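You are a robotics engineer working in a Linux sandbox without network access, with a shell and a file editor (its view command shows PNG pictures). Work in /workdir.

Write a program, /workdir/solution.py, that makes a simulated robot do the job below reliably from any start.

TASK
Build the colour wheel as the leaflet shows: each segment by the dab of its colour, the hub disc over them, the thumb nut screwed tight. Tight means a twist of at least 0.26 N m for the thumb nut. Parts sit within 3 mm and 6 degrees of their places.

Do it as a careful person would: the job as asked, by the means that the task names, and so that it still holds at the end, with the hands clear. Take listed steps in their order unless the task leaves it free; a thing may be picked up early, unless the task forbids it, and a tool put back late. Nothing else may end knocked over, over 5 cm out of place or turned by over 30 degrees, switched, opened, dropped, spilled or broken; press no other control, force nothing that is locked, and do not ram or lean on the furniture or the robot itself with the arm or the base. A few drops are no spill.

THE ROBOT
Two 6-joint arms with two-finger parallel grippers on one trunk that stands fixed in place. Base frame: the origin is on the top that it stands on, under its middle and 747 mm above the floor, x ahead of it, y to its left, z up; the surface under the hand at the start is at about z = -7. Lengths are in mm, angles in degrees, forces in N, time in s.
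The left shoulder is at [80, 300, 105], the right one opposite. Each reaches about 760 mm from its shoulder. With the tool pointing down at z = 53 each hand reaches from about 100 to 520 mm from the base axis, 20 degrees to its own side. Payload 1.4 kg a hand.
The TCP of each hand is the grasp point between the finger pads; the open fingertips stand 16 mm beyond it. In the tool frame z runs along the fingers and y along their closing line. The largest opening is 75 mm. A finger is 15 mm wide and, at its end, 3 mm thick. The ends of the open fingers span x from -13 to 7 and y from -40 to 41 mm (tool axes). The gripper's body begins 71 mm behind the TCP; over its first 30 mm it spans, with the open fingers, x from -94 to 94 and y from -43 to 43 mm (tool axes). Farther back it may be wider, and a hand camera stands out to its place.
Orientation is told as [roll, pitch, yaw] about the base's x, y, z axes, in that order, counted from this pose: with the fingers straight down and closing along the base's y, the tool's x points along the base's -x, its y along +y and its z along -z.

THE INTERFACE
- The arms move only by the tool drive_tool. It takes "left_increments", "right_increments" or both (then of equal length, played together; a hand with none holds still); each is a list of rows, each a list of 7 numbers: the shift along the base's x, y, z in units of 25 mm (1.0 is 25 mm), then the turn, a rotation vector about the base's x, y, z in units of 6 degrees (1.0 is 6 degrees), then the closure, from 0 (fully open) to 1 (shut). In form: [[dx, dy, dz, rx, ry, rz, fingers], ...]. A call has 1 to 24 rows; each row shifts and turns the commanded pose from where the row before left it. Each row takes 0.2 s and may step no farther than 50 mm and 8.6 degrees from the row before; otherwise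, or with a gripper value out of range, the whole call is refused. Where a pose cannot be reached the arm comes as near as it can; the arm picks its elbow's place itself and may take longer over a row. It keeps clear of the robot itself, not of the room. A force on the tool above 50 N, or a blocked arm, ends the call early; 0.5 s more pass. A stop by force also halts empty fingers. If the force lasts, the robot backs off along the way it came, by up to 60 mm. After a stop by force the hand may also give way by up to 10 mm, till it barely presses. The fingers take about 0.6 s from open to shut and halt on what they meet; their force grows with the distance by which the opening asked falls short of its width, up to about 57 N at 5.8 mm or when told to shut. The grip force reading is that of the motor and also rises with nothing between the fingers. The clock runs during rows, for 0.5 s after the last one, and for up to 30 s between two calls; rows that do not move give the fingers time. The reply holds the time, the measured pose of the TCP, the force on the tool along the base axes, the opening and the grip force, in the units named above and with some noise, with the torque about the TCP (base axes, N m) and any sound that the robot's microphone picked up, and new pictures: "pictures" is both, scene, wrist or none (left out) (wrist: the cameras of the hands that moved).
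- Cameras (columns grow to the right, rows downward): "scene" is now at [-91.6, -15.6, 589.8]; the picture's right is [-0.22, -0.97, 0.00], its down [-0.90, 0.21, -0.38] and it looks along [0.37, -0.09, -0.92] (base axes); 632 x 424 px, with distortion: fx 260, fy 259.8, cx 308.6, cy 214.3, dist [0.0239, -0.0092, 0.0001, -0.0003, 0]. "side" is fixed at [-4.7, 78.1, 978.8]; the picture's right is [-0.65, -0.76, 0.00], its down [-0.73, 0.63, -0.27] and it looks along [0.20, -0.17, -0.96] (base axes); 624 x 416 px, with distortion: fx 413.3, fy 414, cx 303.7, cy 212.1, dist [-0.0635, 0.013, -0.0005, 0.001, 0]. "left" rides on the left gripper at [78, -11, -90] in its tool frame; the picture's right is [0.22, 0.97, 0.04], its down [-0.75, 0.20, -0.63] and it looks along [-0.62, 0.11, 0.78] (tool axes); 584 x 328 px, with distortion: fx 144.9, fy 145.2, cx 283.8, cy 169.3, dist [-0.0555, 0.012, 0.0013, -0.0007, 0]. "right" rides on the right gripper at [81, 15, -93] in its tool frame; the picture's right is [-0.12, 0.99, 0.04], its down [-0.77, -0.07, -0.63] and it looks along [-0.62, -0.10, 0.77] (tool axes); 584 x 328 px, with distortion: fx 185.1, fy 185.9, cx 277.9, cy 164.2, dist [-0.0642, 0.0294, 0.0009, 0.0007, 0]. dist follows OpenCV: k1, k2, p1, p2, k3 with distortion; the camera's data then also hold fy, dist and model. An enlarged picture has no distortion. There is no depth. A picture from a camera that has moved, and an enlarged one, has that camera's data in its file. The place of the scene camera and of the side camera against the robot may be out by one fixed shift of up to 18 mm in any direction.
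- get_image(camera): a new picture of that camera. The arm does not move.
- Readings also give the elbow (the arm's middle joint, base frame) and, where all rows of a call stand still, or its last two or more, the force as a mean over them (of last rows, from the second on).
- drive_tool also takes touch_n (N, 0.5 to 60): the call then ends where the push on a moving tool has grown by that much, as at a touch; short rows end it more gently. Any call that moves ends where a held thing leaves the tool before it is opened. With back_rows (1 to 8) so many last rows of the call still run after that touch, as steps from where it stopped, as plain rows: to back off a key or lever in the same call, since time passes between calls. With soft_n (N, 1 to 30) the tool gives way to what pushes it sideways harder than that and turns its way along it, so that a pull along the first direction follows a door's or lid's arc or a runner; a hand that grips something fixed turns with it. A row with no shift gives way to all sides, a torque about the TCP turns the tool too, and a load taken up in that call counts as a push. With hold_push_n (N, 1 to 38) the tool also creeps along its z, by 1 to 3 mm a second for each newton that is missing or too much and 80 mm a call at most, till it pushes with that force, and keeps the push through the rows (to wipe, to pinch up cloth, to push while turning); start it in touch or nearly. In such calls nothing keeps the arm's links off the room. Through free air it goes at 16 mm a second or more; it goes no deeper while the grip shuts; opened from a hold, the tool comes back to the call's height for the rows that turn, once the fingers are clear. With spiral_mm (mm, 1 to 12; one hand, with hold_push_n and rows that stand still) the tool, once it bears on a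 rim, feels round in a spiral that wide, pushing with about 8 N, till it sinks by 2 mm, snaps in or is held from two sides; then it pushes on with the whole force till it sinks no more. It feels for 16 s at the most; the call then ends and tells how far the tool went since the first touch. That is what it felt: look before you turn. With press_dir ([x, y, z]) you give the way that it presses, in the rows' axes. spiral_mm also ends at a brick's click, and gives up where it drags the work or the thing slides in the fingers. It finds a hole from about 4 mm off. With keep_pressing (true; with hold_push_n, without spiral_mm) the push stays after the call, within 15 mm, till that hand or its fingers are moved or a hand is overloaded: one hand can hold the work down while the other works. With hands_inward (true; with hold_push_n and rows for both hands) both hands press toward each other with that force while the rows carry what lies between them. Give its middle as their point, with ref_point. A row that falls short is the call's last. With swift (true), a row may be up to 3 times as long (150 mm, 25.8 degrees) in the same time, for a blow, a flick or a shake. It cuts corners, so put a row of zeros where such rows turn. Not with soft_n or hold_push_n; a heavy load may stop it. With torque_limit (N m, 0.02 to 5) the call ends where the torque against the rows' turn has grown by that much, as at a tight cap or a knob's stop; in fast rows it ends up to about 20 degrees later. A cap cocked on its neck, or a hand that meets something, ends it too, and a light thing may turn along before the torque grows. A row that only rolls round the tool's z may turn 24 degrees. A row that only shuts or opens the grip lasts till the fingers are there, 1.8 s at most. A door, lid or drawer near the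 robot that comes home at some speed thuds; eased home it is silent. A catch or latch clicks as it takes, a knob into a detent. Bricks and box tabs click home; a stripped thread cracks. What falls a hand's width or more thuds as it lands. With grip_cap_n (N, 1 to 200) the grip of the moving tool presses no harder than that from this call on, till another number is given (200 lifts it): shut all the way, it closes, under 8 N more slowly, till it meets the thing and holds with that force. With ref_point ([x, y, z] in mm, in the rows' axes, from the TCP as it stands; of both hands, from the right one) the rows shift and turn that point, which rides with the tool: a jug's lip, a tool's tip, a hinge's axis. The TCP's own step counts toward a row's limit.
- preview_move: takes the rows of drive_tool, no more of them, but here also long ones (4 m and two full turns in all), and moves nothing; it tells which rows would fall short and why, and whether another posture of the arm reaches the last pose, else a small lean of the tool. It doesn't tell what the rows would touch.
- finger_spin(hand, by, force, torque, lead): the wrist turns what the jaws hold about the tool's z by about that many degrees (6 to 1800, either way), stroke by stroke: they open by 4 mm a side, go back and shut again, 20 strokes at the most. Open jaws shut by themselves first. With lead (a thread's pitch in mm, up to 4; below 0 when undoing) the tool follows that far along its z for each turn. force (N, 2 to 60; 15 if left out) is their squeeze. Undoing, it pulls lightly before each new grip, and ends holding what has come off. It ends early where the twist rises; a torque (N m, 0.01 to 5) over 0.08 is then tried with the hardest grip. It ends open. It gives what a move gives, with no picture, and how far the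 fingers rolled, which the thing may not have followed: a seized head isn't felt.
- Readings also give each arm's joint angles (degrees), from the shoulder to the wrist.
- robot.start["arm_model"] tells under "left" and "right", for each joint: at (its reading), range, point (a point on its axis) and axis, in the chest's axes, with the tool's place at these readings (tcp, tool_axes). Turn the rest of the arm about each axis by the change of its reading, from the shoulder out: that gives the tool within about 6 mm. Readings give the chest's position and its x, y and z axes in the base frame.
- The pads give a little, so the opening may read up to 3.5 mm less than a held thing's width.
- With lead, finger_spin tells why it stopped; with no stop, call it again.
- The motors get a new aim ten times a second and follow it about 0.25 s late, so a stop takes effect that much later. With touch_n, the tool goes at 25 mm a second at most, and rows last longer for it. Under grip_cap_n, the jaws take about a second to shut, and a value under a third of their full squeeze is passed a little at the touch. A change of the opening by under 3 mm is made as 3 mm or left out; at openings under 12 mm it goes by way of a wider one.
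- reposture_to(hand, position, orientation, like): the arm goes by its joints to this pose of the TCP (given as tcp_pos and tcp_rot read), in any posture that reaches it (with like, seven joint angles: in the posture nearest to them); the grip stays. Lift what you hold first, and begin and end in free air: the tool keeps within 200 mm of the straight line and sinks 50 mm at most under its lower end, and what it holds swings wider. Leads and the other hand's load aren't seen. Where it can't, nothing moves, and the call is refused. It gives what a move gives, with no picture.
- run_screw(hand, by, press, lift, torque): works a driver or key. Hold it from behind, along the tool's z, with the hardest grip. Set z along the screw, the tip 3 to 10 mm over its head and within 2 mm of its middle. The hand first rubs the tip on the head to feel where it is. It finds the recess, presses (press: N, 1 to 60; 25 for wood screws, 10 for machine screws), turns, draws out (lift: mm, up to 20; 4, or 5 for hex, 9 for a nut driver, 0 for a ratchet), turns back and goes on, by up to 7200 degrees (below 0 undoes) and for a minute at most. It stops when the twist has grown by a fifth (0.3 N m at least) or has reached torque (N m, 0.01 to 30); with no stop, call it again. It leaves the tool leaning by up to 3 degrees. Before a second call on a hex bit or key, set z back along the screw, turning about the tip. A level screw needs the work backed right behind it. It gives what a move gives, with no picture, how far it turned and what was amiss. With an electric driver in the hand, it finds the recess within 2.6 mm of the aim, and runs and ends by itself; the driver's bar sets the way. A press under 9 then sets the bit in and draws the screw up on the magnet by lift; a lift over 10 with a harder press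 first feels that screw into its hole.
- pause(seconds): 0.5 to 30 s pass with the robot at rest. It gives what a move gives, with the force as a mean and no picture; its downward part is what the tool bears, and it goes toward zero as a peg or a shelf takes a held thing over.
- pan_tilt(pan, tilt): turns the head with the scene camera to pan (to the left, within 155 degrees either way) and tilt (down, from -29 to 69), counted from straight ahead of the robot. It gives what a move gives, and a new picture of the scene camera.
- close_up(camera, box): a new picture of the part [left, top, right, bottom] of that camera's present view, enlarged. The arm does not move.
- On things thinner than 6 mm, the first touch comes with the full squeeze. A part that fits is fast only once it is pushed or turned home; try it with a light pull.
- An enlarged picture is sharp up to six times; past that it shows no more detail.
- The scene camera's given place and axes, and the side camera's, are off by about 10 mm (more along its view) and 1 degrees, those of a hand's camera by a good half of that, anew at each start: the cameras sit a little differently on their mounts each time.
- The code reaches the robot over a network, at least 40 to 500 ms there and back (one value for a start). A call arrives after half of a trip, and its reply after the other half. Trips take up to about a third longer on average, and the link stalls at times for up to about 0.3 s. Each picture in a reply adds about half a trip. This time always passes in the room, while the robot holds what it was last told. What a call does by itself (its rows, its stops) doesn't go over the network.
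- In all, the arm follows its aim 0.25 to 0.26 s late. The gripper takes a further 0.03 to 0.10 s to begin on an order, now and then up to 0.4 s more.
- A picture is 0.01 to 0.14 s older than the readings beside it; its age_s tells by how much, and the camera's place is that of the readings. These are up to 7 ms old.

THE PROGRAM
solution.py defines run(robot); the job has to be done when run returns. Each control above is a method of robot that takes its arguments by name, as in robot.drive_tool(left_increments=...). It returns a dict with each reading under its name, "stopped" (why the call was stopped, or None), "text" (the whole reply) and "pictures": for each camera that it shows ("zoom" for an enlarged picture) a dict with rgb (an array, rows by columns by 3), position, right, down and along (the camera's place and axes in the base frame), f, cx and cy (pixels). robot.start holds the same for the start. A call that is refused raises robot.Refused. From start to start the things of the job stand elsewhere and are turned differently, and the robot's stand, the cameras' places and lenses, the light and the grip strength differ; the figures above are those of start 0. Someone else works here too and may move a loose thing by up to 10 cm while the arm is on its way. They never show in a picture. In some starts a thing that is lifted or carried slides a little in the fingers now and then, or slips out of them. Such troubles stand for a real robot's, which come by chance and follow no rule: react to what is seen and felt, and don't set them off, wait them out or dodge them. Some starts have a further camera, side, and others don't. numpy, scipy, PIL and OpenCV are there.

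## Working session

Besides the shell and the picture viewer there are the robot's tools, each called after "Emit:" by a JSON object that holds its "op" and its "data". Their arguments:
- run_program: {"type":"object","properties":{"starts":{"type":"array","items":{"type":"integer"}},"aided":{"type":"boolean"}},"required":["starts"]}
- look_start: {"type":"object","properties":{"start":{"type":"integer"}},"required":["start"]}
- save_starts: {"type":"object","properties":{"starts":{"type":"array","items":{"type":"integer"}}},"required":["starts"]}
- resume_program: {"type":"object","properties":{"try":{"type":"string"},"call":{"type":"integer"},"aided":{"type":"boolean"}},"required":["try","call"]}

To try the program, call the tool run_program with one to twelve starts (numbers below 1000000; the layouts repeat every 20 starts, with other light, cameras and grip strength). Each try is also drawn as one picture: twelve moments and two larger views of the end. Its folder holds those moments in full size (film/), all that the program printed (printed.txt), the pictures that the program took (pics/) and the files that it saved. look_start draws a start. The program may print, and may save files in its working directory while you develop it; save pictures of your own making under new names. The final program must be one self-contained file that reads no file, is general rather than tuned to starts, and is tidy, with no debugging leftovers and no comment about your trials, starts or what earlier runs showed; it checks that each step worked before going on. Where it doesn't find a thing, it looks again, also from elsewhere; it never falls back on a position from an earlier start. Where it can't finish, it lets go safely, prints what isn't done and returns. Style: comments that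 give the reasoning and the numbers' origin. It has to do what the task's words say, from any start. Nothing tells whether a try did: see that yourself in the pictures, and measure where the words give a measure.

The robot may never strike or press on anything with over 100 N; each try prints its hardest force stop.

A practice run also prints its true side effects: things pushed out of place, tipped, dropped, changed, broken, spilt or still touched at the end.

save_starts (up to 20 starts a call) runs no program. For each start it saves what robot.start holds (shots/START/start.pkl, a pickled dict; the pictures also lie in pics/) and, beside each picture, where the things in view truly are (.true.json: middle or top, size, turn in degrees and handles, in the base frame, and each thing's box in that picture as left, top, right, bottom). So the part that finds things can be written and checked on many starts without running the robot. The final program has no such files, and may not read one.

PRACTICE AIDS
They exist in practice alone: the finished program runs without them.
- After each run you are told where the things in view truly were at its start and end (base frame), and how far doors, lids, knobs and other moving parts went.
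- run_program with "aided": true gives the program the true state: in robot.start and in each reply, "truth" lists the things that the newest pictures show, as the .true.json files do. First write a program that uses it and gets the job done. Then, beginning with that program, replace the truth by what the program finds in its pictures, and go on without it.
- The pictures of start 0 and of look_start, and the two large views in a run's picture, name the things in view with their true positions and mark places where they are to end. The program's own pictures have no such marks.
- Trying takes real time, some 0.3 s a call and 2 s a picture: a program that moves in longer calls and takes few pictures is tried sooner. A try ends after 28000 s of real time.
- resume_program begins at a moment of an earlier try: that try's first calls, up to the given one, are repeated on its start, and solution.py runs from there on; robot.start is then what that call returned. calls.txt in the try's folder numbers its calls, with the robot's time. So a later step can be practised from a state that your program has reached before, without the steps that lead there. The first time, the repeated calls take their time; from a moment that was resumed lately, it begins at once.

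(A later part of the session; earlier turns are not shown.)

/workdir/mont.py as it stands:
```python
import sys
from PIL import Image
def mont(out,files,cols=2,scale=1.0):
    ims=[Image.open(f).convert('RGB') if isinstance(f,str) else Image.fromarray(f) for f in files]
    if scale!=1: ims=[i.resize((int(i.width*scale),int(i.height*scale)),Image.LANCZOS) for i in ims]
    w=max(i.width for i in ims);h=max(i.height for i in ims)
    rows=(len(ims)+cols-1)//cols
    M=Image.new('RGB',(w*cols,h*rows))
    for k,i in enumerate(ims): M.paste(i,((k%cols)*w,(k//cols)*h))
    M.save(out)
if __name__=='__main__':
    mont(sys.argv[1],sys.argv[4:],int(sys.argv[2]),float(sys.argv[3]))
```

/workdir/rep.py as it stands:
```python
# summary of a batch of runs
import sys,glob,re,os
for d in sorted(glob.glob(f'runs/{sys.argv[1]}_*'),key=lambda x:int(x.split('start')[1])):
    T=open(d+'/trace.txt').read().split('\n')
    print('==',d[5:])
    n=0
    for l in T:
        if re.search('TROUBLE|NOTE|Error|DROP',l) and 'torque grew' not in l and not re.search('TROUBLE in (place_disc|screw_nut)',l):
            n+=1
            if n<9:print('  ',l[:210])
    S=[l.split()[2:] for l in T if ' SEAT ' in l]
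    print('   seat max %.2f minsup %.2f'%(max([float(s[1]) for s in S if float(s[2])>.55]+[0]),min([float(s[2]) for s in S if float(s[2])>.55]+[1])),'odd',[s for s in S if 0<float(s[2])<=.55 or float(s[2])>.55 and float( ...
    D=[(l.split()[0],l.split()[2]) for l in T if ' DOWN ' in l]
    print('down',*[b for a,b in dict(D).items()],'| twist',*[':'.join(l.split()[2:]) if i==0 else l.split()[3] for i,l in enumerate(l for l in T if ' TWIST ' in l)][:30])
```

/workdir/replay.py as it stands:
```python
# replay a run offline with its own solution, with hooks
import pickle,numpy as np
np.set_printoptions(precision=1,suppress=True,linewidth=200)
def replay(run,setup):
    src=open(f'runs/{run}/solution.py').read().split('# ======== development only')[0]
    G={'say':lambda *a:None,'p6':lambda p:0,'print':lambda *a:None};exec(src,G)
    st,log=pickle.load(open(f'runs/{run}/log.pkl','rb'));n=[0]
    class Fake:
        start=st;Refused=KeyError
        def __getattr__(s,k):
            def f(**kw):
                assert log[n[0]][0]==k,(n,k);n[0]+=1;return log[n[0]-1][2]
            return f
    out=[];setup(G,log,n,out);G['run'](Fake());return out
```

Emit:
{"op": "run_program", "data": {"starts": [58,59,60,61,62,63,64,65,66,67,68,69], "aided": true}}

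```text
start 58: the program ran to its end; ended at 525 s after 323 calls; force stops 0; side effects: none; picture: runs/019_start58/film.png
truly, at the start (base frame, mm): red segment middle [285.0, -189.0, 31.0], turned -137.0 degrees; orange segment middle [257.0, 253.0, 31.0], turned -63.0 degrees; yellow segment middle [373.0, -97.0, 31.0], turned -170.0 degrees; green segment middle [230.0, -105.0, 31.0], turned -141.0 degrees; blue segment middle [372.0, 225.0, 31.0], turned 3.0 degrees; purple segment middle [304.0, 358.0, 31.0], turned 125.0 degrees; hub disc middle [417.0, 334.0, 28.0], turned 154.0 degrees; thumb nut middle [420.0, -159.0, 27.0], turned -79.0 degrees; colour wheel work board middle [330.0, 81.0, 14.0], turned -91.0 degrees; colour wheel frame middle [301.0, 82.0, 42.0], turned -91.0 degrees; round wax brush middle [230.0, 508.0, 76.0], turned -163.0 degrees; teal paint pot middle [498.0, 602.0, 63.0], turned 19.0 degrees; teal t-shirt middle [570.0, -594.0, 34.0], its own corners (two of the hem, then the upper outer ends) [[491.0, -597.0, 3.0], [563.0, -590.0, 3.0], [617.0, -694.0, 3.0], [517.0, -516.0, 3.0]], the middle of its top edge [654.0, -619.0, 7.0], 20% lying open; colour wheel leaflet middle [615.0, 11.0, 120.0], turned -91.0 degrees; wash basket middle [567.0, -604.0, 39.0], turned -91.0 degrees; folded teal t-shirt middle [151.0, -651.0, 7.0], turned -92.0 degrees
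truly, at the end (base frame, mm): red segment middle [347.0, 80.0, 49.0], turned -92.0 degrees; orange segment middle [323.0, 40.0, 49.0], turned -152.0 degrees; yellow segment middle [276.0, 42.0, 49.0], turned 147.0 degrees; green segment middle [256.0, 83.0, 49.0], turned 88.0 degrees; blue segment middle [279.0, 122.0, 49.0], turned 27.0 degrees; purple segment middle [326.0, 121.0, 49.0], turned -32.0 degrees; hub disc middle [301.0, 82.0, 50.0], turned -102.0 degrees; thumb nut middle [301.0, 82.0, 64.0], turned -120.0 degrees; round wax brush middle [230.0, 508.0, 76.0], turned -163.0 degrees; colour wheel frame middle [301.0, 82.0, 42.0], turned -92.0 degrees; colour wheel work board middle [330.0, 81.0, 14.0], turned -91.0 degrees; folded teal t-shirt middle [141.0, -655.0, 28.0], turned -90.0 degrees; folded teal t-shirt middle [151.0, -651.0, 7.0], turned -92.0 degrees; teal paint pot middle [498.0, 602.0, 63.0], turned 19.0 degrees
Looking again: the green is not where it seemed to be.

start 59: the program ran to its end; ended at 602 s after 310 calls; force stops 0; side effects: none; picture: runs/019_start59/film.png
truly, at the start (base frame, mm): red segment middle [257.0, -233.0, 27.0], turned 105.0 degrees; orange segment middle [342.0, 222.0, 27.0], turned -6.0 degrees; yellow segment middle [270.0, 141.0, 27.0], turned -57.0 degrees; green segment middle [323.0, -316.0, 27.0], turned -106.0 degrees; blue segment middle [406.0, -227.0, 27.0], turned -16.0 degrees; purple segment middle [405.0, 104.0, 27.0], turned -142.0 degrees; hub disc middle [444.0, 204.0, 23.0], turned 2.0 degrees; thumb nut middle [407.0, -316.0, 22.0], turned 42.0 degrees; teal paint pot middle [265.0, -489.0, 59.0], turned -93.0 degrees; colour wheel frame middle [329.0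, -44.0, 37.0], turned -91.0 degrees; colour wheel work board middle [358.0, -45.0, 9.0], turned -91.0 degrees; white paint pot middle [648.0, 430.0, 59.0], turned 15.0 degrees; colour wheel leaflet middle [660.0, 66.0, 119.0], turned -94.0 degrees
truly, at the end (base frame, mm): red segment middle [374.0, -46.0, 44.0], turned -93.0 degrees; orange segment middle [351.0, -84.0, 44.0], turned -153.0 degrees; yellow segment middle [305.0, -82.0, 44.0], turned 148.0 degrees; green segment middle [285.0, -42.0, 44.0], turned 87.0 degrees; blue segment middle [309.0, -4.0, 44.0], turned 27.0 degrees; purple segment middle [354.0, -6.0, 44.0], turned -33.0 degrees; hub disc middle [329.0, -43.0, 46.0], turned -41.0 degrees; thumb nut middle [329.0, -44.0, 59.0], turned 125.0 degrees; teal paint pot middle [265.0, -489.0, 59.0], turned -93.0 degrees; colour wheel frame middle [329.0, -44.0, 37.0], turned -93.0 degrees; colour wheel work board middle [358.0, -45.0, 9.0], turned -91.0 degrees; white paint pot middle [648.0, 430.0, 59.0], turned 15.0 degrees

start 60: the program ran to its end; ended at 476 s after 299 calls; force stops 0; side effects: none; picture: runs/019_start60/film.png
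truly, at the start (base frame, mm): red segment middle [231.0, 219.0, 28.0], turned -137.0 degrees; orange segment middle [205.0, -246.0, 28.0], turned 78.0 degrees; yellow segment middle [295.0, 146.0, 28.0], turned -172.0 degrees; green segment middle [192.0, 118.0, 28.0], turned 90.0 degrees; blue segment middle [240.0, -341.0, 28.0], turned 9.0 degrees; purple segment middle [335.0, -204.0, 28.0], turned 84.0 degrees; hub disc middle [332.0, 210.0, 24.0], turned -104.0 degrees; thumb nut middle [373.0, -279.0, 23.0], turned 117.0 degrees; colour wheel leaflet middle [549.0, -89.0, 116.0], turned -82.0 degrees; colour wheel work board middle [267.0, -52.0, 10.0], turned -86.0 degrees; colour wheel frame middle [238.0, -54.0, 38.0], turned -86.0 degrees; round wax brush middle [37.0, -496.0, 72.0], turned 108.0 degrees
truly, at the end (base frame, mm): red segment middle [285.0, -52.0, 45.0], turned -87.0 degrees; orange segment middle [263.0, -93.0, 45.0], turned -147.0 degrees; yellow segment middle [217.0, -94.0, 45.0], turned 153.0 degrees; green segment middle [193.0, -56.0, 45.0], turned 93.0 degrees; blue segment middle [213.0, -15.0, 45.0], turned 32.0 degrees; purple segment middle [260.0, -12.0, 45.0], turned -28.0 degrees; hub disc middle [238.0, -53.0, 47.0], turned -153.0 degrees; thumb nut middle [238.0, -54.0, 61.0], turned 23.0 degrees; round wax brush middle [37.0, -496.0, 72.0], turned 108.0 degrees; colour wheel frame middle [238.0, -54.0, 38.0], turned -87.0 degrees; colour wheel work board middle [267.0, -52.0, 10.0], turned -86.0 degrees; colour wheel leaflet middle [549.0, -89.0, 116.0], turned -82.0 degrees

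start 61: the program ran to its end; ended at 563 s after 319 calls; force stops 0; side effects: none; picture: runs/019_start61/film.png
truly, at the start (base frame, mm): red segment middle [330.0, 199.0, 31.0], turned -140.0 degrees; orange segment middle [358.0, -269.0, 31.0], turned 95.0 degrees; yellow segment middle [257.0, -347.0, 31.0], turned -107.0 degrees; green segment middle [390.0, 95.0, 31.0], turned -130.0 degrees; blue segment middle [250.0, 126.0, 31.0], turned 150.0 degrees; purple segment middle [256.0, -246.0, 31.0], turned -20.0 degrees; hub disc middle [440.0, 173.0, 27.0], turned -154.0 degrees; thumb nut middle [404.0, -350.0, 26.0], turned 177.0 degrees; colour wheel work board middle [338.0, -80.0, 13.0], turned -94.0 degrees; colour wheel frame middle [309.0, -78.0, 41.0], turned -94.0 degrees; round wax brush middle [645.0, -452.0, 75.0], turned -39.0 degrees; colour wheel leaflet middle [619.0, -93.0, 126.0], turned -99.0 degrees
truly, at the end (base frame, mm): red segment middle [356.0, -82.0, 48.0], turned -95.0 degrees; orange segment middle [328.0, -120.0, 48.0], turned -155.0 degrees; yellow segment middle [282.0, -116.0, 48.0], turned 145.0 degrees; green segment middle [262.0, -74.0, 48.0], turned 85.0 degrees; blue segment middle [289.0, -36.0, 48.0], turned 25.0 degrees; purple segment middle [336.0, -39.0, 48.0], turned -35.0 degrees; hub disc middle [308.0, -77.0, 50.0], turned 123.0 degrees; thumb nut middle [309.0, -78.0, 64.0], turned 69.0 degrees; colour wheel frame middle [309.0, -78.0, 41.0], turned -95.0 degrees; colour wheel work board middle [338.0, -80.0, 13.0], turned -94.0 degrees

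start 62: the program ran to its end; ended at 578 s after 322 calls; force stops 0; side effects: none; picture: runs/019_start62/film.png
truly, at the start (base frame, mm): red segment middle [319.0, 314.0, 34.0], turned 178.0 degrees; orange segment middle [256.0, 233.0, 34.0], turned -37.0 degrees; yellow segment middle [259.0, -115.0, 34.0], turned -142.0 degrees; green segment middle [302.0, -226.0, 34.0], turned 75.0 degrees; blue segment middle [338.0, -145.0, 34.0], turned -170.0 degrees; purple segment middle [372.0, 194.0, 34.0], turned 104.0 degrees; hub disc middle [428.0, 287.0, 30.0], turned -122.0 degrees; thumb nut middle [394.0, -205.0, 29.0], turned -86.0 degrees; white paint pot middle [483.0, 487.0, 65.0], turned 178.0 degrees; colour wheel work board middle [337.0, 39.0, 16.0], turned -92.0 degrees; colour wheel frame middle [309.0, 40.0, 44.0], turned -92.0 degrees; colour wheel leaflet middle [622.0, 107.0, 128.0], turned -94.0 degrees; teal t-shirt middle [564.0, -641.0, 36.0], its own corners (two of the hem, then the upper outer ends) [[485.0, -642.0, 6.0], [557.0, -637.0, 6.0], [609.0, -741.0, 5.0], [512.0, -562.0, 5.0]], the middle of its top edge [647.0, -667.0, 9.0], 20% lying open; wash basket middle [561.0, -650.0, 41.0], turned -92.0 degrees
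truly, at the end (base frame, mm): red segment middle [354.0, 38.0, 51.0], turned -94.0 degrees; orange segment middle [329.0, 0.0, 51.0], turned -153.0 degrees; yellow segment middle [284.0, 3.0, 51.0], turned 147.0 degrees; green segment middle [264.0, 43.0, 51.0], turned 87.0 degrees; blue segment middle [289.0, 81.0, 51.0], turned 27.0 degrees; purple segment middle [334.0, 79.0, 51.0], turned -33.0 degrees; hub disc middle [309.0, 41.0, 52.0], turned -164.0 degrees; thumb nut middle [309.0, 41.0, 66.0], turned -167.0 degrees; white paint pot middle [483.0, 487.0, 65.0], turned 178.0 degrees; colour wheel frame middle [309.0, 41.0, 44.0], turned -93.0 degrees; colour wheel work board middle [337.0, 39.0, 16.0], turned -92.0 degrees; folded teal t-shirt middle [134.0, -693.0, 31.0], turned -91.0 degrees; folded teal t-shirt middle [144.0, -689.0, 9.0], turned -94.0 degrees

start 63: the program ran to its end; ended at 577 s after 297 calls; force stops 0; side effects: none; picture: runs/019_start63/film.png
truly, at the start (base frame, mm): red segment middle [329.0, -270.0, 32.0], turned -128.0 degrees; orange segment middle [307.0, 210.0, 32.0], turned 3.0 degrees; yellow segment middle [373.0, 147.0, 32.0], turned 92.0 degrees; green segment middle [293.0, -201.0, 32.0], turned 38.0 degrees; blue segment middle [237.0, 150.0, 32.0], turned -16.0 degrees; purple segment middle [381.0, -191.0, 32.0], turned -129.0 degrees; hub disc middle [407.0, 221.0, 29.0], turned -89.0 degrees; thumb nut middle [430.0, -258.0, 28.0], turned -45.0 degrees; colour wheel frame middle [316.0, -33.0, 42.0], turned -86.0 degrees; colour wheel work board middle [344.0, -31.0, 15.0], turned -86.0 degrees; colour wheel leaflet middle [612.0, 41.0, 128.0], turned -82.0 degrees
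truly, at the end (base frame, mm): red segment middle [361.0, -31.0, 49.0], turned -88.0 degrees; orange segment middle [341.0, -71.0, 49.0], turned -147.0 degrees; yellow segment middle [296.0, -73.0, 49.0], turned 152.0 degrees; green segment middle [272.0, -35.0, 49.0], turned 92.0 degrees; blue segment middle [292.0, 6.0, 49.0], turned 33.0 degrees; purple segment middle [338.0, 7.0, 49.0], turned -28.0 degrees; hub disc middle [316.0, -32.0, 51.0], turned -54.0 degrees; thumb nut middle [316.0, -33.0, 65.0], turned 174.0 degrees; colour wheel frame middle [316.0, -33.0, 42.0], turned -87.0 degrees; colour wheel work board middle [344.0, -31.0, 15.0], turned -86.0 degrees

start 64: the program ran to its end; ended at 610 s after 314 calls; force stops 0; side effects: none; picture: runs/019_start64/film.png
truly, at the start (base frame, mm): red segment middle [275.0, 115.0, 27.0], turned 98.0 degrees; orange segment middle [386.0, 102.0, 27.0], turned -58.0 degrees; yellow segment middle [354.0, -235.0, 27.0], turned -46.0 degrees; green segment middle [279.0, -249.0, 27.0], turned 64.0 degrees; blue segment middle [313.0, 240.0, 27.0], turned -136.0 degrees; purple segment middle [332.0, -326.0, 27.0], turned -119.0 degrees; hub disc middle [440.0, 208.0, 24.0], turned -129.0 degrees; thumb nut middle [447.0, -294.0, 22.0], turned -38.0 degrees; colour wheel frame middle [326.0, -57.0, 38.0], turned -90.0 degrees; colour wheel work board middle [356.0, -57.0, 9.0], turned -90.0 degrees; water cup middle [115.0, -483.0, 43.0], turned -133.0 degrees; colour wheel leaflet middle [635.0, -22.0, 120.0], turned -85.0 degrees
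truly, at the end (base frame, mm): red segment middle [374.0, -57.0, 45.0], turned -91.0 degrees; orange segment middle [349.0, -98.0, 45.0], turned -151.0 degrees; yellow segment middle [301.0, -98.0, 45.0], turned 149.0 degrees; green segment middle [278.0, -56.0, 45.0], turned 89.0 degrees; blue segment middle [303.0, -15.0, 45.0], turned 29.0 degrees; purple segment middle [351.0, -15.0, 45.0], turned -30.0 degrees; hub disc middle [327.0, -56.0, 47.0], turned 176.0 degrees; thumb nut middle [326.0, -57.0, 62.0], turned 95.0 degrees; water cup middle [115.0, -483.0, 43.0], turned -133.0 degrees; colour wheel frame middle [326.0, -57.0, 38.0], turned -91.0 degrees; colour wheel work board middle [356.0, -57.0, 9.0], turned -90.0 degrees

start 65: the program ran to its end; ended at 547 s after 318 calls; force stops 0; side effects: none; picture: runs/019_start65/film.png
truly, at the start (base frame, mm): red segment middle [227.0, 201.0, 30.0], turned -107.0 degrees; orange segment middle [359.0, 160.0, 30.0], turned -116.0 degrees; yellow segment middle [259.0, 279.0, 30.0], turned -161.0 degrees; green segment middle [359.0, -133.0, 30.0], turned -133.0 degrees; blue segment middle [313.0, -231.0, 30.0], turned 122.0 degrees; purple segment middle [239.0, -159.0, 30.0], turned -44.0 degrees; hub disc middle [389.0, 258.0, 27.0], turned -87.0 degrees; thumb nut middle [398.0, -205.0, 25.0], turned -137.0 degrees; water cup middle [667.0, 349.0, 48.0], turned 96.0 degrees; colour wheel work board middle [321.0, 9.0, 13.0], turned -87.0 degrees; colour wheel frame middle [293.0, 8.0, 40.0], turned -87.0 degrees; colour wheel leaflet middle [603.0, 31.0, 123.0], turned -97.0 degrees; teal t-shirt middle [603.0, -650.0, 34.0], its own corners (two of the hem, then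 the upper outer ends) [[525.0, -658.0, 3.0], [596.0, -647.0, 3.0], [657.0, -746.0, 3.0], [545.0, -576.0, 3.0]], the middle of its top edge [688.0, -669.0, 7.0], 20% lying open; wash basket middle [601.0, -660.0, 40.0], turned -87.0 degrees
truly, at the end (base frame, mm): red segment middle [338.0, 8.0, 47.0], turned -89.0 degrees; orange segment middle [316.0, -30.0, 47.0], turned -149.0 degrees; yellow segment middle [272.0, -31.0, 47.0], turned 151.0 degrees; green segment middle [249.0, 7.0, 47.0], turned 92.0 degrees; blue segment middle [271.0, 46.0, 47.0], turned 31.0 degrees; purple segment middle [315.0, 47.0, 47.0], turned -29.0 degrees; hub disc middle [293.0, 8.0, 49.0], turned -130.0 degrees; thumb nut middle [293.0, 8.0, 62.0], turned -68.0 degrees; colour wheel frame middle [293.0, 8.0, 40.0], turned -89.0 degrees; colour wheel work board middle [321.0, 9.0, 13.0], turned -87.0 degrees

start 66: the program ran to its end; ended at 595 s after 332 calls; force stops 0; side effects: none; picture: runs/019_start66/film.png
truly, at the start (base frame, mm): red segment middle [371.0, 103.0, 26.0], turned -180.0 degrees; orange segment middle [201.0, -189.0, 26.0], turned 180.0 degrees; yellow segment middle [299.0, -223.0, 26.0], turned 91.0 degrees; green segment middle [300.0, 221.0, 26.0], turned -95.0 degrees; blue segment middle [235.0, 122.0, 26.0], turned 23.0 degrees; purple segment middle [203.0, -282.0, 26.0], turned -115.0 degrees; hub disc middle [402.0, 196.0, 23.0], turned 146.0 degrees; thumb nut middle [331.0, -301.0, 22.0], turned -133.0 degrees; colour wheel leaflet middle [568.0, -159.0, 120.0], turned -99.0 degrees; round wax brush middle [645.0, 161.0, 72.0], turned -18.0 degrees; colour wheel work board middle [293.0, -42.0, 9.0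], turned -97.0 degrees; colour wheel frame middle [265.0, -38.0, 36.0], turned -97.0 degrees
truly, at the end (base frame, mm): red segment middle [309.0, -44.0, 43.0], turned -98.0 degrees; orange segment middle [282.0, -80.0, 43.0], turned -158.0 degrees; yellow segment middle [237.0, -74.0, 43.0], turned 142.0 degrees; green segment middle [221.0, -32.0, 43.0], turned 82.0 degrees; blue segment middle [248.0, 3.0, 43.0], turned 22.0 degrees; purple segment middle [293.0, -2.0, 43.0], turned -38.0 degrees; hub disc middle [265.0, -38.0, 45.0], turned 107.0 degrees; thumb nut middle [265.0, -38.0, 59.0], turned 137.0 degrees; colour wheel frame middle [265.0, -38.0, 36.0], turned -98.0 degrees; colour wheel work board middle [293.0, -42.0, 9.0], turned -97.0 degrees; colour wheel leaflet middle [568.0, -159.0, 120.0], turned -99.0 degrees
Looking again: the fingers don't get to the purple.

start 67: the program ran to its end; ended at 692 s after 436 calls; force stops 0; side effects: none; picture: runs/019_start67/film.png
truly, at the start (base frame, mm): red segment middle [239.0, -154.0, 30.0], turned 93.0 degrees; orange segment middle [372.0, -166.0, 30.0], turned -167.0 degrees; yellow segment middle [361.0, 195.0, 30.0], turned 141.0 degrees; green segment middle [225.0, 205.0, 30.0], turned 177.0 degrees; blue segment middle [245.0, 286.0, 30.0], turned -6.0 degrees; purple segment middle [282.0, -266.0, 30.0], turned -67.0 degrees; hub disc middle [381.0, 287.0, 26.0], turned -39.0 degrees; thumb nut middle [423.0, -219.0, 25.0], turned 13.0 degrees; colour wheel work board middle [315.0, 23.0, 12.0], turned -86.0 degrees; colour wheel frame middle [286.0, 21.0, 40.0], turned -86.0 degrees; colour wheel leaflet middle [597.0, 48.0, 118.0], turned -93.0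 degrees; round wax brush middle [108.0, 497.0, 74.0], turned 127.0 degrees; teal t-shirt middle [611.0, -629.0, 32.0], its own corners (two of the hem, then the upper outer ends) [[533.0, -639.0, 1.0], [604.0, -626.0, 1.0], [667.0, -725.0, 1.0], [552.0, -556.0, 1.0]], the middle of its top edge [697.0, -647.0, 5.0], 20% lying open; wash basket middle [609.0, -639.0, 38.0], turned -86.0 degrees
truly, at the end (base frame, mm): red segment middle [333.0, 24.0, 47.0], turned -86.0 degrees; orange segment middle [312.0, -17.0, 47.0], turned -146.0 degrees; yellow segment middle [266.0, -20.0, 47.0], turned 154.0 degrees; green segment middle [239.0, 18.0, 47.0], turned 93.0 degrees; blue segment middle [261.0, 61.0, 47.0], turned 33.0 degrees; purple segment middle [307.0, 63.0, 47.0], turned -26.0 degrees; hub disc middle [287.0, 21.0, 49.0], turned -82.0 degrees; thumb nut middle [229.0, -6.0, 57.0], turned 168.0 degrees; round wax brush middle [108.0, 497.0, 74.0], turned 127.0 degrees; colour wheel frame middle [287.0, 21.0, 40.0], turned -86.0 degrees; colour wheel work board middle [315.0, 23.0, 12.0], turned -86.0 degrees; folded teal t-shirt middle [189.0, -726.0, 26.0], turned -85.0 degrees; folded teal t-shirt middle [198.0, -722.0, 5.0], turned -88.0 degrees
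Looking again: stopped in row 7 (right hand): the held thing left the tool; the commanded pose is now the measured one.
Looking again: the nut doesn't go onto the stud.
Looking again: the nut doesn't go onto the stud.
Looking again: the nut is not between the fingers.
Looking again: stopped in row 3 (left hand): the held thing left the tool; the commanded pose is now the measured one.
Looking again: the nut is not where it seemed to be.
Looking again: the nut is not where it seemed to be.
Stopped: the nut doesn't come to sit in its place. Not done: nut

start 68: the program ran to its end; ended at 634 s after 325 calls; force stops 0; side effects: none; picture: runs/019_start68/film.png
truly, at the start (base frame, mm): red segment middle [294.0, 300.0, 32.0], turned -56.0 degrees; orange segment middle [224.0, 238.0, 32.0], turned -89.0 degrees; yellow segment middle [356.0, 220.0, 32.0], turned 99.0 degrees; green segment middle [240.0, -235.0, 32.0], turned -39.0 degrees; blue segment middle [193.0, -102.0, 32.0], turned -153.0 degrees; purple segment middle [330.0, -145.0, 32.0], turned 69.0 degrees; hub disc middle [411.0, 286.0, 29.0], turned -158.0 degrees; thumb nut middle [324.0, -202.0, 27.0], turned 117.0 degrees; round wax brush middle [567.0, -340.0, 77.0], turned 141.0 degrees; teal paint pot middle [654.0, 348.0, 64.0], turned 91.0 degrees; colour wheel work board middle [302.0, 43.0, 14.0], turned -96.0 degrees; colour wheel frame middle [273.0, 46.0, 42.0], turned -96.0 degrees; colour wheel leaflet middle [576.0, 4.0, 123.0], turned -91.0 degrees; teal t-shirt middle [479.0, -651.0, 35.0], its own corners (two of the hem, then the upper outer ends) [[399.0, -647.0, 4.0], [472.0, -647.0, 4.0], [517.0, -755.0, 4.0], [433.0, -569.0, 4.0]], the middle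 of its top edge [559.0, -683.0, 8.0], 20% lying open; wash basket middle [475.0, -660.0, 42.0], turned -96.0 degrees
truly, at the end (base frame, mm): red segment middle [319.0, 41.0, 49.0], turned -97.0 degrees; orange segment middle [291.0, 4.0, 49.0], turned -157.0 degrees; yellow segment middle [245.0, 10.0, 49.0], turned 143.0 degrees; green segment middle [228.0, 52.0, 49.0], turned 82.0 degrees; blue segment middle [256.0, 89.0, 49.0], turned 22.0 degrees; purple segment middle [301.0, 83.0, 49.0], turned -38.0 degrees; hub disc middle [273.0, 46.0, 51.0], turned 155.0 degrees; thumb nut middle [273.0, 46.0, 65.0], turned 170.0 degrees; round wax brush middle [567.0, -340.0, 77.0], turned 141.0 degrees; colour wheel frame middle [273.0, 46.0, 42.0], turned -98.0 degrees; colour wheel work board middle [302.0, 43.0, 14.0], turned -96.0 degrees; folded teal t-shirt middle [45.0, -673.0, 29.0], turned -95.0 degrees; folded teal t-shirt middle [56.0, -670.0, 8.0], turned -98.0 degrees; teal t-shirt middle [479.0, -651.0, 35.0], its own corners (two of the hem, then the upper outer ends) [[399.0, -647.0, 4.0], [472.0, -647.0, 4.0], [517.0, -755.0, 4.0], [433.0, -569.0, 4.0]], the middle of its top edge [559.0, -683.0, 8.0], 20% lying open; teal paint pot middle [654.0, 348.0, 64.0], turned 91.0 degrees; wash basket middle [475.0, -660.0, 42.0], turned -96.0 degrees

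start 69: the program ran to its end; ended at 561 s after 307 calls; force stops 0; side effects: none; picture: runs/019_start69/film.png
truly, at the start (base frame, mm): red segment middle [245.0, -95.0, 33.0], turned -124.0 degrees; orange segment middle [393.0, 214.0, 33.0], turned -13.0 degrees; yellow segment middle [294.0, -236.0, 33.0], turned 73.0 degrees; green segment middle [305.0, 340.0, 33.0], turned 112.0 degrees; blue segment middle [385.0, -121.0, 33.0], turned 50.0 degrees; purple segment middle [254.0, 214.0, 33.0], turned -139.0 degrees; hub disc middle [438.0, 303.0, 29.0], turned 60.0 degrees; thumb nut middle [411.0, -184.0, 28.0], turned 166.0 degrees; colour wheel frame middle [313.0, 52.0, 43.0], turned -93.0 degrees; colour wheel work board middle [342.0, 50.0, 15.0], turned -93.0 degrees; colour wheel leaflet middle [624.0, 79.0, 123.0], turned -99.0 degrees; teal t-shirt middle [558.0, -633.0, 35.0], its own corners (two of the hem, then the upper outer ends) [[479.0, -633.0, 4.0], [551.0, -629.0, 4.0], [602.0, -734.0, 4.0], [508.0, -553.0, 4.0]], the middle of its top edge [641.0, -660.0, 8.0], 20% lying open; wash basket middle [555.0, -642.0, 41.0], turned -93.0 degrees
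truly, at the end (base frame, mm): red segment middle [358.0, 50.0, 50.0], turned -94.0 degrees; orange segment middle [333.0, 11.0, 50.0], turned -154.0 degrees; yellow segment middle [286.0, 14.0, 50.0], turned 146.0 degrees; green segment middle [266.0, 56.0, 50.0], turned 86.0 degrees; blue segment middle [292.0, 94.0, 50.0], turned 26.0 degrees; purple segment middle [339.0, 92.0, 50.0], turned -34.0 degrees; hub disc middle [312.0, 52.0, 52.0], turned 22.0 degrees; thumb nut middle [312.0, 52.0, 66.0], turned 105.0 degrees; colour wheel frame middle [312.0, 52.0, 43.0], turned -94.0 degrees; colour wheel work board middle [342.0, 51.0, 15.0], turned -93.0 degrees; folded teal t-shirt middle [127.0, -679.0, 29.0], turned -92.0 degrees; folded teal t-shirt middle [137.0, -675.0, 8.0], turned -94.0 degrees
```

```bash
cd /workdir && python rep.py 019 | cut -c1-330; python s13.py 019
```

```text
== 019_start58
   [112] TROUBLE in grasp the green is not where it seemed to be
   seat max 1.19 minsup 0.88 odd [] down 2.7 -0.7 1.7 -0.5 1.1 -0.5 2.2 0.2 0.5 -1.1 1.2 -0.7 -5.9 -4.7 | twist 1980:0.2 0.26 0.4 0.46
== 019_start59
   seat max 1.31 minsup 0.97 odd [] down 2.4 -0.4 3.3 -0.8 3.1 -0.2 0.6 -0.5 1.6 -0.5 1.3 0.1 -12.2 -3.7 | twist 2591:0.13 0.22 0.31 0.35 0.4 0.5
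== 019_start60
   seat max 1.11 minsup 0.98 odd [] down 0.9 -0.6 1.3 -0.4 2.3 0.2 2.3 1.3 2.2 0.3 1.6 -0.1 -7.9 -5.0 | twist 2058:0.11 0.27 0.34 0.47 0.49
== 019_start61
   seat max 1.13 minsup 0.95 odd [] down 3.2 -0.5 2.2 0.2 1.3 0.1 1.4 0.4 1.2 0.1 2.0 0.4 -7.4 -4.1 | twist 2427:0.18 0.24 0.31 0.41 0.49
== 019_start62
   seat max 1.23 minsup 0.93 odd [] down 1.4 -0.8 1.6 -0.8 0.6 0.0 1.4 0.2 2.5 0.1 1.6 -0.2 -8.9 -3.9 | twist 2387:0.14 0.27 0.39 0.47
== 019_start63
   seat max 1.25 minsup 0.85 odd [] down 1.7 0.3 1.3 -0.1 3.3 -0.2 0.7 -1.0 1.0 -0.8 1.3 -0.1 -0.6 -11.1 -6.9 | twist 1810:0.07 0.2 0.27 0.36 0.4 0.43 0.53
== 019_start64
   seat max 1.20 minsup 0.94 odd [] down 1.0 -1.2 1.6 -0.7 1.2 0.3 1.6 -0.1 1.5 0.6 8.1 7.8 1.1 -4.9 -4.1 | twist 2195:0.13 0.3 0.34 0.35 0.46 0.5
== 019_start65
   seat max 1.13 minsup 0.97 odd [] down 1.2 -1.1 1.7 -1.0 2.1 0.5 1.6 -0.1 2.3 -1.0 1.1 -0.7 -6.2 -4.3 | twist 2234:0.16 0.21 0.29 0.41 0.37 0.47 0.48
== 019_start66
   [164] NOTE drive_tool ["right hand out of reach, approached as far as the arm can: row 5 (row 5: the arm would meet the robot's body; short by 10.0 mm and 0.0 degrees)"]
   [166] NOTE drive_tool ["right hand out of reach, approached as far as the arm can: row 1 (row 1: the arm would meet the robot's body; short by 19.0 mm and 0.0 degrees)"]
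   [167] NOTE drive_tool ["right hand out of reach, approached as far as the arm can: row 1 (row 1: the arm would meet the robot's body; short by 18.0 mm and 0.0 degrees)"]
   [168] NOTE drive_tool ["right hand out of reach, approached as far as the arm can: row 1 (row 1: the arm would meet the robot's body; short by 20.0 mm and 0.0 degrees)"]
   [169] NOTE drive_tool ["right hand out of reach, approached as far as the arm can: row 1 (row 1: the arm would meet the robot's body; short by 20.0 mm and 0.0 degrees)"]
   [169] TROUBLE in grasp the fingers don't get to the purple
   seat max 1.17 minsup 0.97 odd [] down 2.0 -0.6 2.4 0.4 1.6 -0.6 2.1 0.7 1.4 -0.2 2.4 0.3 -7.1 -2.9 | twist 2405:0.14 0.24 0.29 0.4 0.39 0.44 0.59
== 019_start67
   [220] NOTE drive_tool ['stopped in row 7 (right hand): the held thing left the tool; the commanded pose is now the measured one']
   [220] TROUBLE in lift stopped in row 7 (right hand): the held thing left the tool; the commanded pose is now the measured one
   [220] TROUBLE in onto_stud stopped in row 7 (right hand): the held thing left the tool; the commanded pose is now the measured one
   [274] TROUBLE in onto_stud the nut doesn't go onto the stud
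   [343] TROUBLE in onto_stud the nut doesn't go onto the stud
   [415] NOTE drive_tool ['stopped in row 3 (left hand): the held thing left the tool; the commanded pose is now the measured one']
   [423] TROUBLE in grasp the nut is not where it seemed to be
   [433] TROUBLE in grasp the nut is not where it seemed to be
   seat max 1.08 minsup 0.95 odd [] down 1.7 0.4 1.2 -0.0 2.7 0.4 1.4 -0.1 0.8 -0.6 1.9 0.2 -7.9 1.3 1.5 1.1 1.2 1.3 1.0 1.3 1.1 1.6 0.8 0.9 1.0 1.0 1.3 0.9 1.0 -4.3 -4.8 | twist
== 019_start68
   seat max 1.15 minsup 0.92 odd [] down 2.0 -0.1 2.0 0.2 2.7 0.2 1.0 0.3 1.4 -0.3 1.7 -0.4 -7.5 -5.7 | twist 1887:0.1 0.09 0.23 0.38 0.39 0.45 0.33 0.18 0.26 0.34 0.38 0.44 0.41 0.34 0.08 0.13 0.24 0.36 0.37 0.3 0.35 0.28 0.43 0.39
== 019_start69
   seat max 1.27 minsup 0.93 odd [] down 1.6 -1.3 0.9 -1.6 1.0 -0.6 1.3 -0.7 1.9 -0.2 1.7 -0.4 -13.0 -5.5 | twist 2002:0.16 0.29 0.41 0.49
start58 [-0.3 -0.1  0.4] [-0.1  0.2  0.5] re6 nu12
start59 [ 0.5  0.3 -0.2] [ 0.1 -0.3 -0.6]
start60 [ 0.1  0.4 -0.4] [ 1.2  0.2 -0. ]
start61 [-0.8 -0.2 -0. ] [ 0.1  0.2 -1.3] re12
start62 [-0.2 -0.3  0.1] [-0.2  0.4  0.8] nu6
start63 [ 0.5  0.6 -0.7] [ 0.7 -0.1 -1.2] or6
start64 [-0.1  0.6 -0.2] [ 0.2 -0.   0.4] re12 or18 di6
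start65 [ 0.6 -0.1 -0.3] [ 0.8 -0.2  0.1]
start66 [ 0.8 -0.6 -1. ] [-1.1  0.1  0.5]
start67 [ 0.8  0.  -0.5] [-1.6 -0.7 -0.8]
start68 [-0.4 -0.4 -0.6] [ 0.   0.  -1.1]
start69 [ 0.3 -0.2 -0. ] [-0.3  0.4 -0.6] nu6
disc 24 [ 0.1  0.  -0.3] [0.5 0.5 0.4]
nut 42 [-0.7 -0.3 -0.5] [1.2 0.9 1.2]
```

View /workdir/runs/019_start67/film.png

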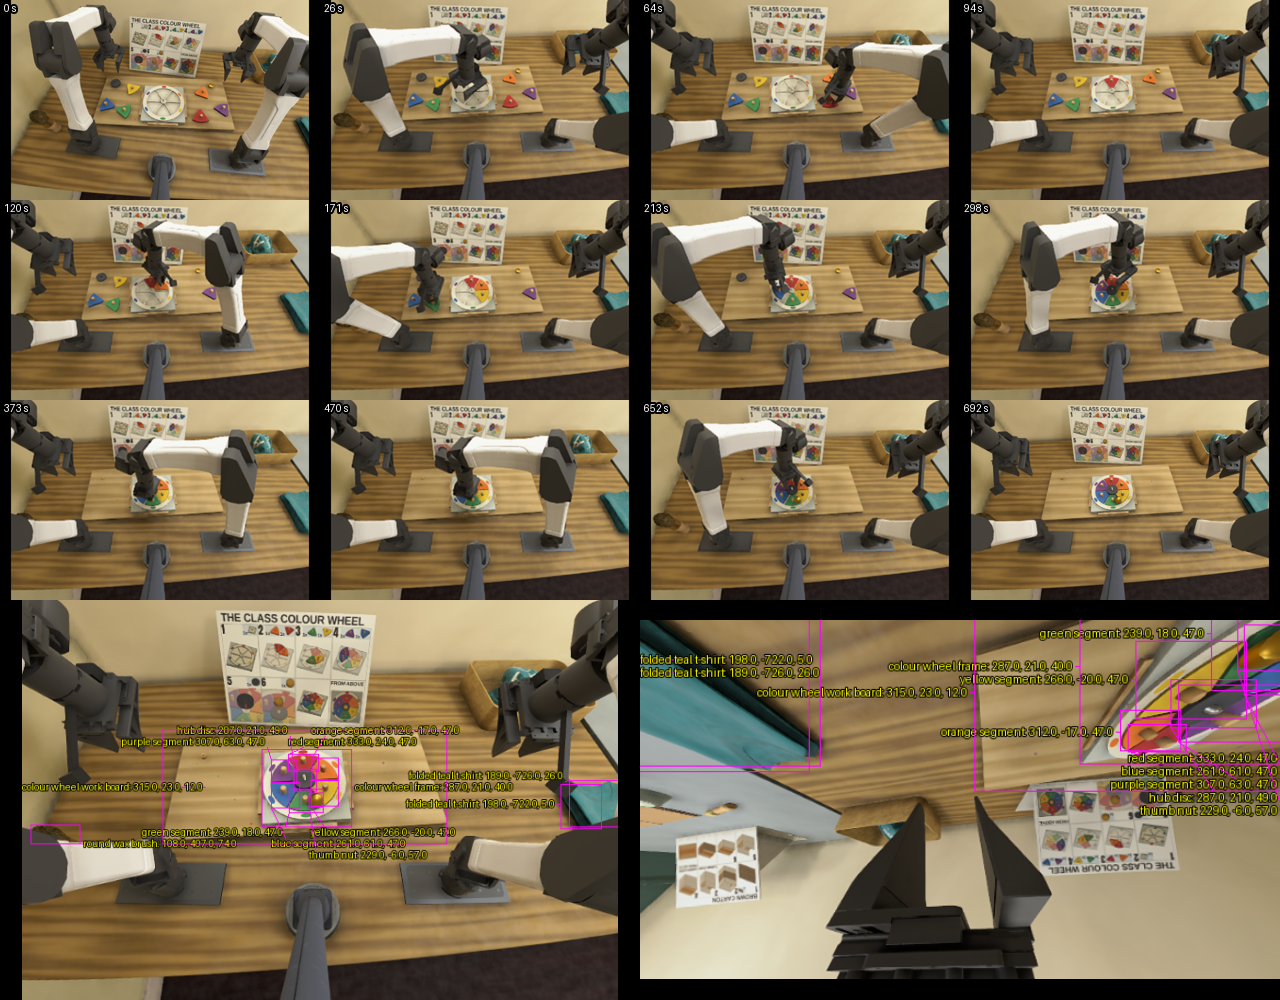

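```bash
cd /workdir && awk -F'[][]' '$2>=208 && $2<=250' runs/019_start67/trace.txt | cut -c1-220; cat ovm.py
```

```text
[208]    move l 2 [-0.4  0.  -3. ] [ 0.2  0.2 -0.1] F [ 0.   2.  -0.9] T [-4 -3 -6] op 66.7 0.2 q46 [82.  1.] True
[208] park left
[209]    move l 2 [ 2.2 -0.2  0.3] [ 0.5 -0.2 -0.1] F [-0.5 -1.1  0. ] T [5 0 6] op 66.7 0.0 q46 [ 81. -11.] True
[209] is_seated disc
[210]   frame 1.00 [-0.1 -0.1  0. ][-0.   0.1 -0. ]
[210]   part Disc 0.95 [-0.1 -0.2 29.8][ 0.  -0.3 -0. ] from start [-0.1 -0.1  0.1] [ 0.1 -0.4  0. ]
[210] SEAT disc 0.19 0.95
[210] is_seated -> True
[210] fit_part nut
[210] survey nut
[211]   part Nut 0.00 [122.  261.6 -18.7][-0.5  1.1 -3.8] from start [ 18.3   5.7 -18.7] [-0.5  1.   0.2]
[211]   part Nut 0.00 [107.9 253.   -3.3][-16.2   7.8  -4.2] from start [ 14.1   4.8 -13.9] [-16.4   7.2  -0.3]
[212]   part Nut 0.96 [ 122.  -250.5   -0.4][ 0.   0.  -3.9] from start [ 5.9 -4.4 -0.4] [0. 0. 0.]
[212] grasp nut right
[213]    move r 2 [-0.3 -0.   3.6] [ 0.4 -0.5  0.3] F [ 0.1 -0.5  0.3] T [-1 -1  4] op 48.4 0.0 q46 [77. -1.] True
[214]   part Nut 0.96 [ 122.3 -246.1   -0.9][-0.   0.1 -3.9] from start [-0.   4.5 -0.5] [-0.1  0.1 -0. ]
[215]    move r 3 [-1.  -0.7  0.5] [-0.  0.  0.] F [ 4.   0.8 -0.2] T [1 3 2] op 48.4 0.0 q46 [66.  0.] True
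[216]   part Nut 0.98 [ 123.1 -245.8   -0.6][-0.   0.1 -3.9] from start [0.7 0.4 0.3] [ 0. -0. -0.]
[217]    move r 1 [ 0.2 -0.4 -0.5] [ 0.1  0.  -0. ] F [-3.4 -1.1 -0.2] T [2 1 1] op 48.4 0.1 q46 [64.  0.] True
[218]    move r 1 [ 0.2 -0.3 -0.7] [0.  0.1 0. ] F [-0.4 -0.6  0.7] T [-1  4  2] op 48.4 0.0 q46 [64.  0.] True
[219]    move r 0 F [ 0.1 -0.4  0.8] T [ 0  4 -2] op 27.7 38.5 q46 [64.  0.] True
[219] screw_nut nut right
[219] onto_stud nut right
[219] lift nut right
[220] NOTE drive_tool ['stopped in row 7 (right hand): the held thing left the tool; the commanded pose is now the measured one']
[220] TROUBLE in lift stopped in row 7 (right hand): the held thing left the tool; the commanded pose is now the measured one
[220] TROUBLE in onto_stud stopped in row 7 (right hand): the held thing left the tool; the commanded pose is now the measured one
[220] TROUBLE in screw_nut stopped in row 7 (right hand): the held thing left the tool; the commanded pose is now the measured one
[220] let_go nut right
[221]    move r 0 F [ 0.3  0.2 -0.6] T [-1 -4 -1] op 42.1 0.0 q46 [76.  0.] True
[222]    move r 2 [ 0.6  0.8 -1.4] [ 0.6 -1.7  0. ] F [3.2 0.7 1.2] T [-1  1  2] op 42.1 0.2 q46 [84.  0.] True
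[222] park right
[223]    move r 2 [ 0.4 -0.3  2.2] [-0.4 -0.1 -0.4] F [ 0.7 -0.2  1.9] T [ 2 -1 -5] op 42.1 0.0 q46 [ 80. -18.] True
[223] survey nut
[224]   part Nut 0.00 [122.8 263.4 -19.3][ 0.1  0.9 -4. ] from start [ 19.    7.5 -19.3] [ 0.1  0.9 -0. ]
[224]   part Nut 0.00 [113.8 256.1  -9.7][-18.9   6.1  -3.2] from start [ 19.4   8.9 -20.4] [-19.1   5.5   0.7]
[225]   part Nut 0.83 [ 110.6 -248.9    0.3][ 0.   0.  -3.8] from start [ 4.3 -1.5  0.3] [0.  0.  0.2]
[225] grasp nut right
[226]    move r 2 [-1.7 -1.5  1.2] [ 0.5 -0.2  0.3] F [ 1.7 -0.2  0.5] T [-2  2 -4] op 48.0 0.0 q46 [74. 26.] True
[227]   part Nut 0.70 [ 111.8 -245.1    0.1][-0.  -0.  -3.8] from start [ 0.9  3.9 -0.3] [-0. -0. -0.]
[228]    move r 3 [0.  1.3 1.8] [ 0.1 -0.2  0. ] F [0.4 0.2 0.8] T [ 2 -1  0] op 48.0 0.0 q46 [64. 27.] True
[229]   part Nut 0.56 [ 111.8 -245.4    0.1][-0.  -0.  -3.8] from start [ 0.  -0.4  0.1] [-0. -0.  0.]
[230]    move r 1 [-0.4  0.6  0.7] [ 0.1 -0.2  0. ] F [-0.3  0.5 -0.2] T [-1  0  1] op 48.0 0.2 q46 [62. 27.] True
[231]    move r 1 [ 0.1  0.6 -0.7] [-0.2  0.   0. ] F [-1.6 -0.4  0.5] T [4 1 3] op 48.0 0.1 q46 [62. 27.] True
[232]    move r 1 [0.2 0.4 0.4] [-0. -0.  0.] F [-0.4 -0.3 -0.4] T [ 0  2 -3] op 48.0 0.0 q46 [62. 27.] True
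[233]    move r 0 F [-0.6 -0.4  0.3] T [1 0 0] op 28.5 39.1 q46 [62. 27.] True
[233] screw_nut nut right
[233] onto_stud nut right
[233] lift nut right
[234]    move r 2 [ 0.1  0.3 -6.3] [-0.1  0.7 -0. ] F [ 1.   0.5 -1.6] T [ 0 -2  1] op 28.5 38.8 q46 [76. 27.] True
[235]    move r 1 [-0.2 -2.2  2.9] [-0.1  1.  -0.6] F [-0.6 -1.2 -1.4] T [ 4 -1  2] op 28.5 39.1 q46 [ 76. -99.] True
[236]   part Nut 0.74 held [-0.5  0.2 12.2] from start [ 1.2  0.2 -4.3] [ 0.  -5.4 -0. ]
[236]   frame 0.95 [-0.6 -0.1  0.5][-0.1  0.   0.1]
[237]    move r 1 [-1.3  0.9  0.9] [-0.1  0.5  0.5] F [ 0.2  0.5 -0.1] T [2 3 4] op 28.5 39.0 q46 [ 71. -97.] True
[238]   part Nut 0.72 held [-0.6  0.2 12.1] from start [-0.  -0.  -0.1] [ 0.  -0.1  0. ]
[238]   frame 1.00 [0.1 0.2 0.5][-0.  -0.   0.1]
[239]    move r 1 [-0.1 -0.2  0.8] [-0.2  0.   0. ] F [ 0.6  1.9 -0.1] T [2 1 0] op 28.5 38.7 q46 [ 70. -97.] True
[240]    move r 1 [ 0.1 -0.2 -0.7] [-0.1  0.1 -0.1] F [ 0.1 -0.1  0. ] T [ 1 -1  3] op 28.5 39.2 q46 [ 70. -97.] True
[241]    move r 1 [ 0.5  0.8 10.3] [ 0.5 -0.8  0.1] F [-0.5  1.6  7.1] T [-2  7  6] op 28.5 38.7 q46 [ 68. -97.] True
[241] DOWN 1.3
[243]    move r 28 [ 0.5  1.6 10.5] [ 1.2 -0.6  0.1] F [-0.8  0.4  3.2] T [-4  8 -3] op 28.5 38.6 q46 [ 67. -97.] True
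[243] DOWN 1.5
[244]    move r 1 [ -0.8  -2.  -10.5] [-0.8  0.3  0. ] F [-0.5 -1.  -1.5] T [1 3 1] op 28.5 38.6 q46 [ 71. -97.] True
[245]   part Nut 0.74 held [-0.6  0.2 12.1] from start [ 0.  0. -0.] [ 0.  -0.1  0. ]
[245]   frame 1.00 [ 0.9 -0.8  0.7][-0.1 -0.  -0. ]
[246]    move r 1 [-0.5 -0.2 -0.4] [-0.4  0.3 -0. ] F [-0.6 -0.9 -1.4] T [ 2 -1  0] op 28.5 38.6 q46 [ 71. -97.] True
[247]   part Nut 0.72 held [-0.6  0.2 12.1] from start [-0.1 -0.   0. ] [ 0.  -0.1  0. ]
[247]   frame 1.00 [ 1.  -0.7  1. ][-0.   0.  -0.1]
[248]    move r 1 [0.6 0.2 1.3] [-0.2  0.3 -0.1] F [-0.3 -0.4 -0.8] T [ 0 -1  0] op 28.5 38.8 q46 [ 71. -97.] True
[249]    move r 1 [-0.   0.2 -1.7] [-0.   0.2  0.1] F [0.7 0.8 0.1] T [-2  2  1] op 28.5 38.5 q46 [ 70. -97.] True
[250]    move r 1 [-0.1  0.2 -0.6] [-0.1  0.2 -0. ] F [-0.3  0.6  0.6] T [ 1  1 -1] op 28.5 38.5 q46 [ 70. -97.] True
import pickle,sys,cv2,re
from mont import mont
# ovm.py cols scale run:lo-hi:regex ...
a=sys.argv;ims=[]
for s in a[3:]:
    r,n,*x=s.split(':');lo,hi=(n.split('-')*2)[:2]
    for k,t,j in pickle.load(open(f'runs/{r}/ov.pkl','rb')):
        if int(lo)<=k<=int(hi) and re.search(x[0] if x else '',t):
            im=cv2.imdecode(j,1)[...,::-1].copy();cv2.putText(im,r[4:],(3,32),0,.5,(255,255,255),1);ims.append(im)
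mont('/tmp/a.png',ims[:24],int(a[1]),float(a[2]))
```

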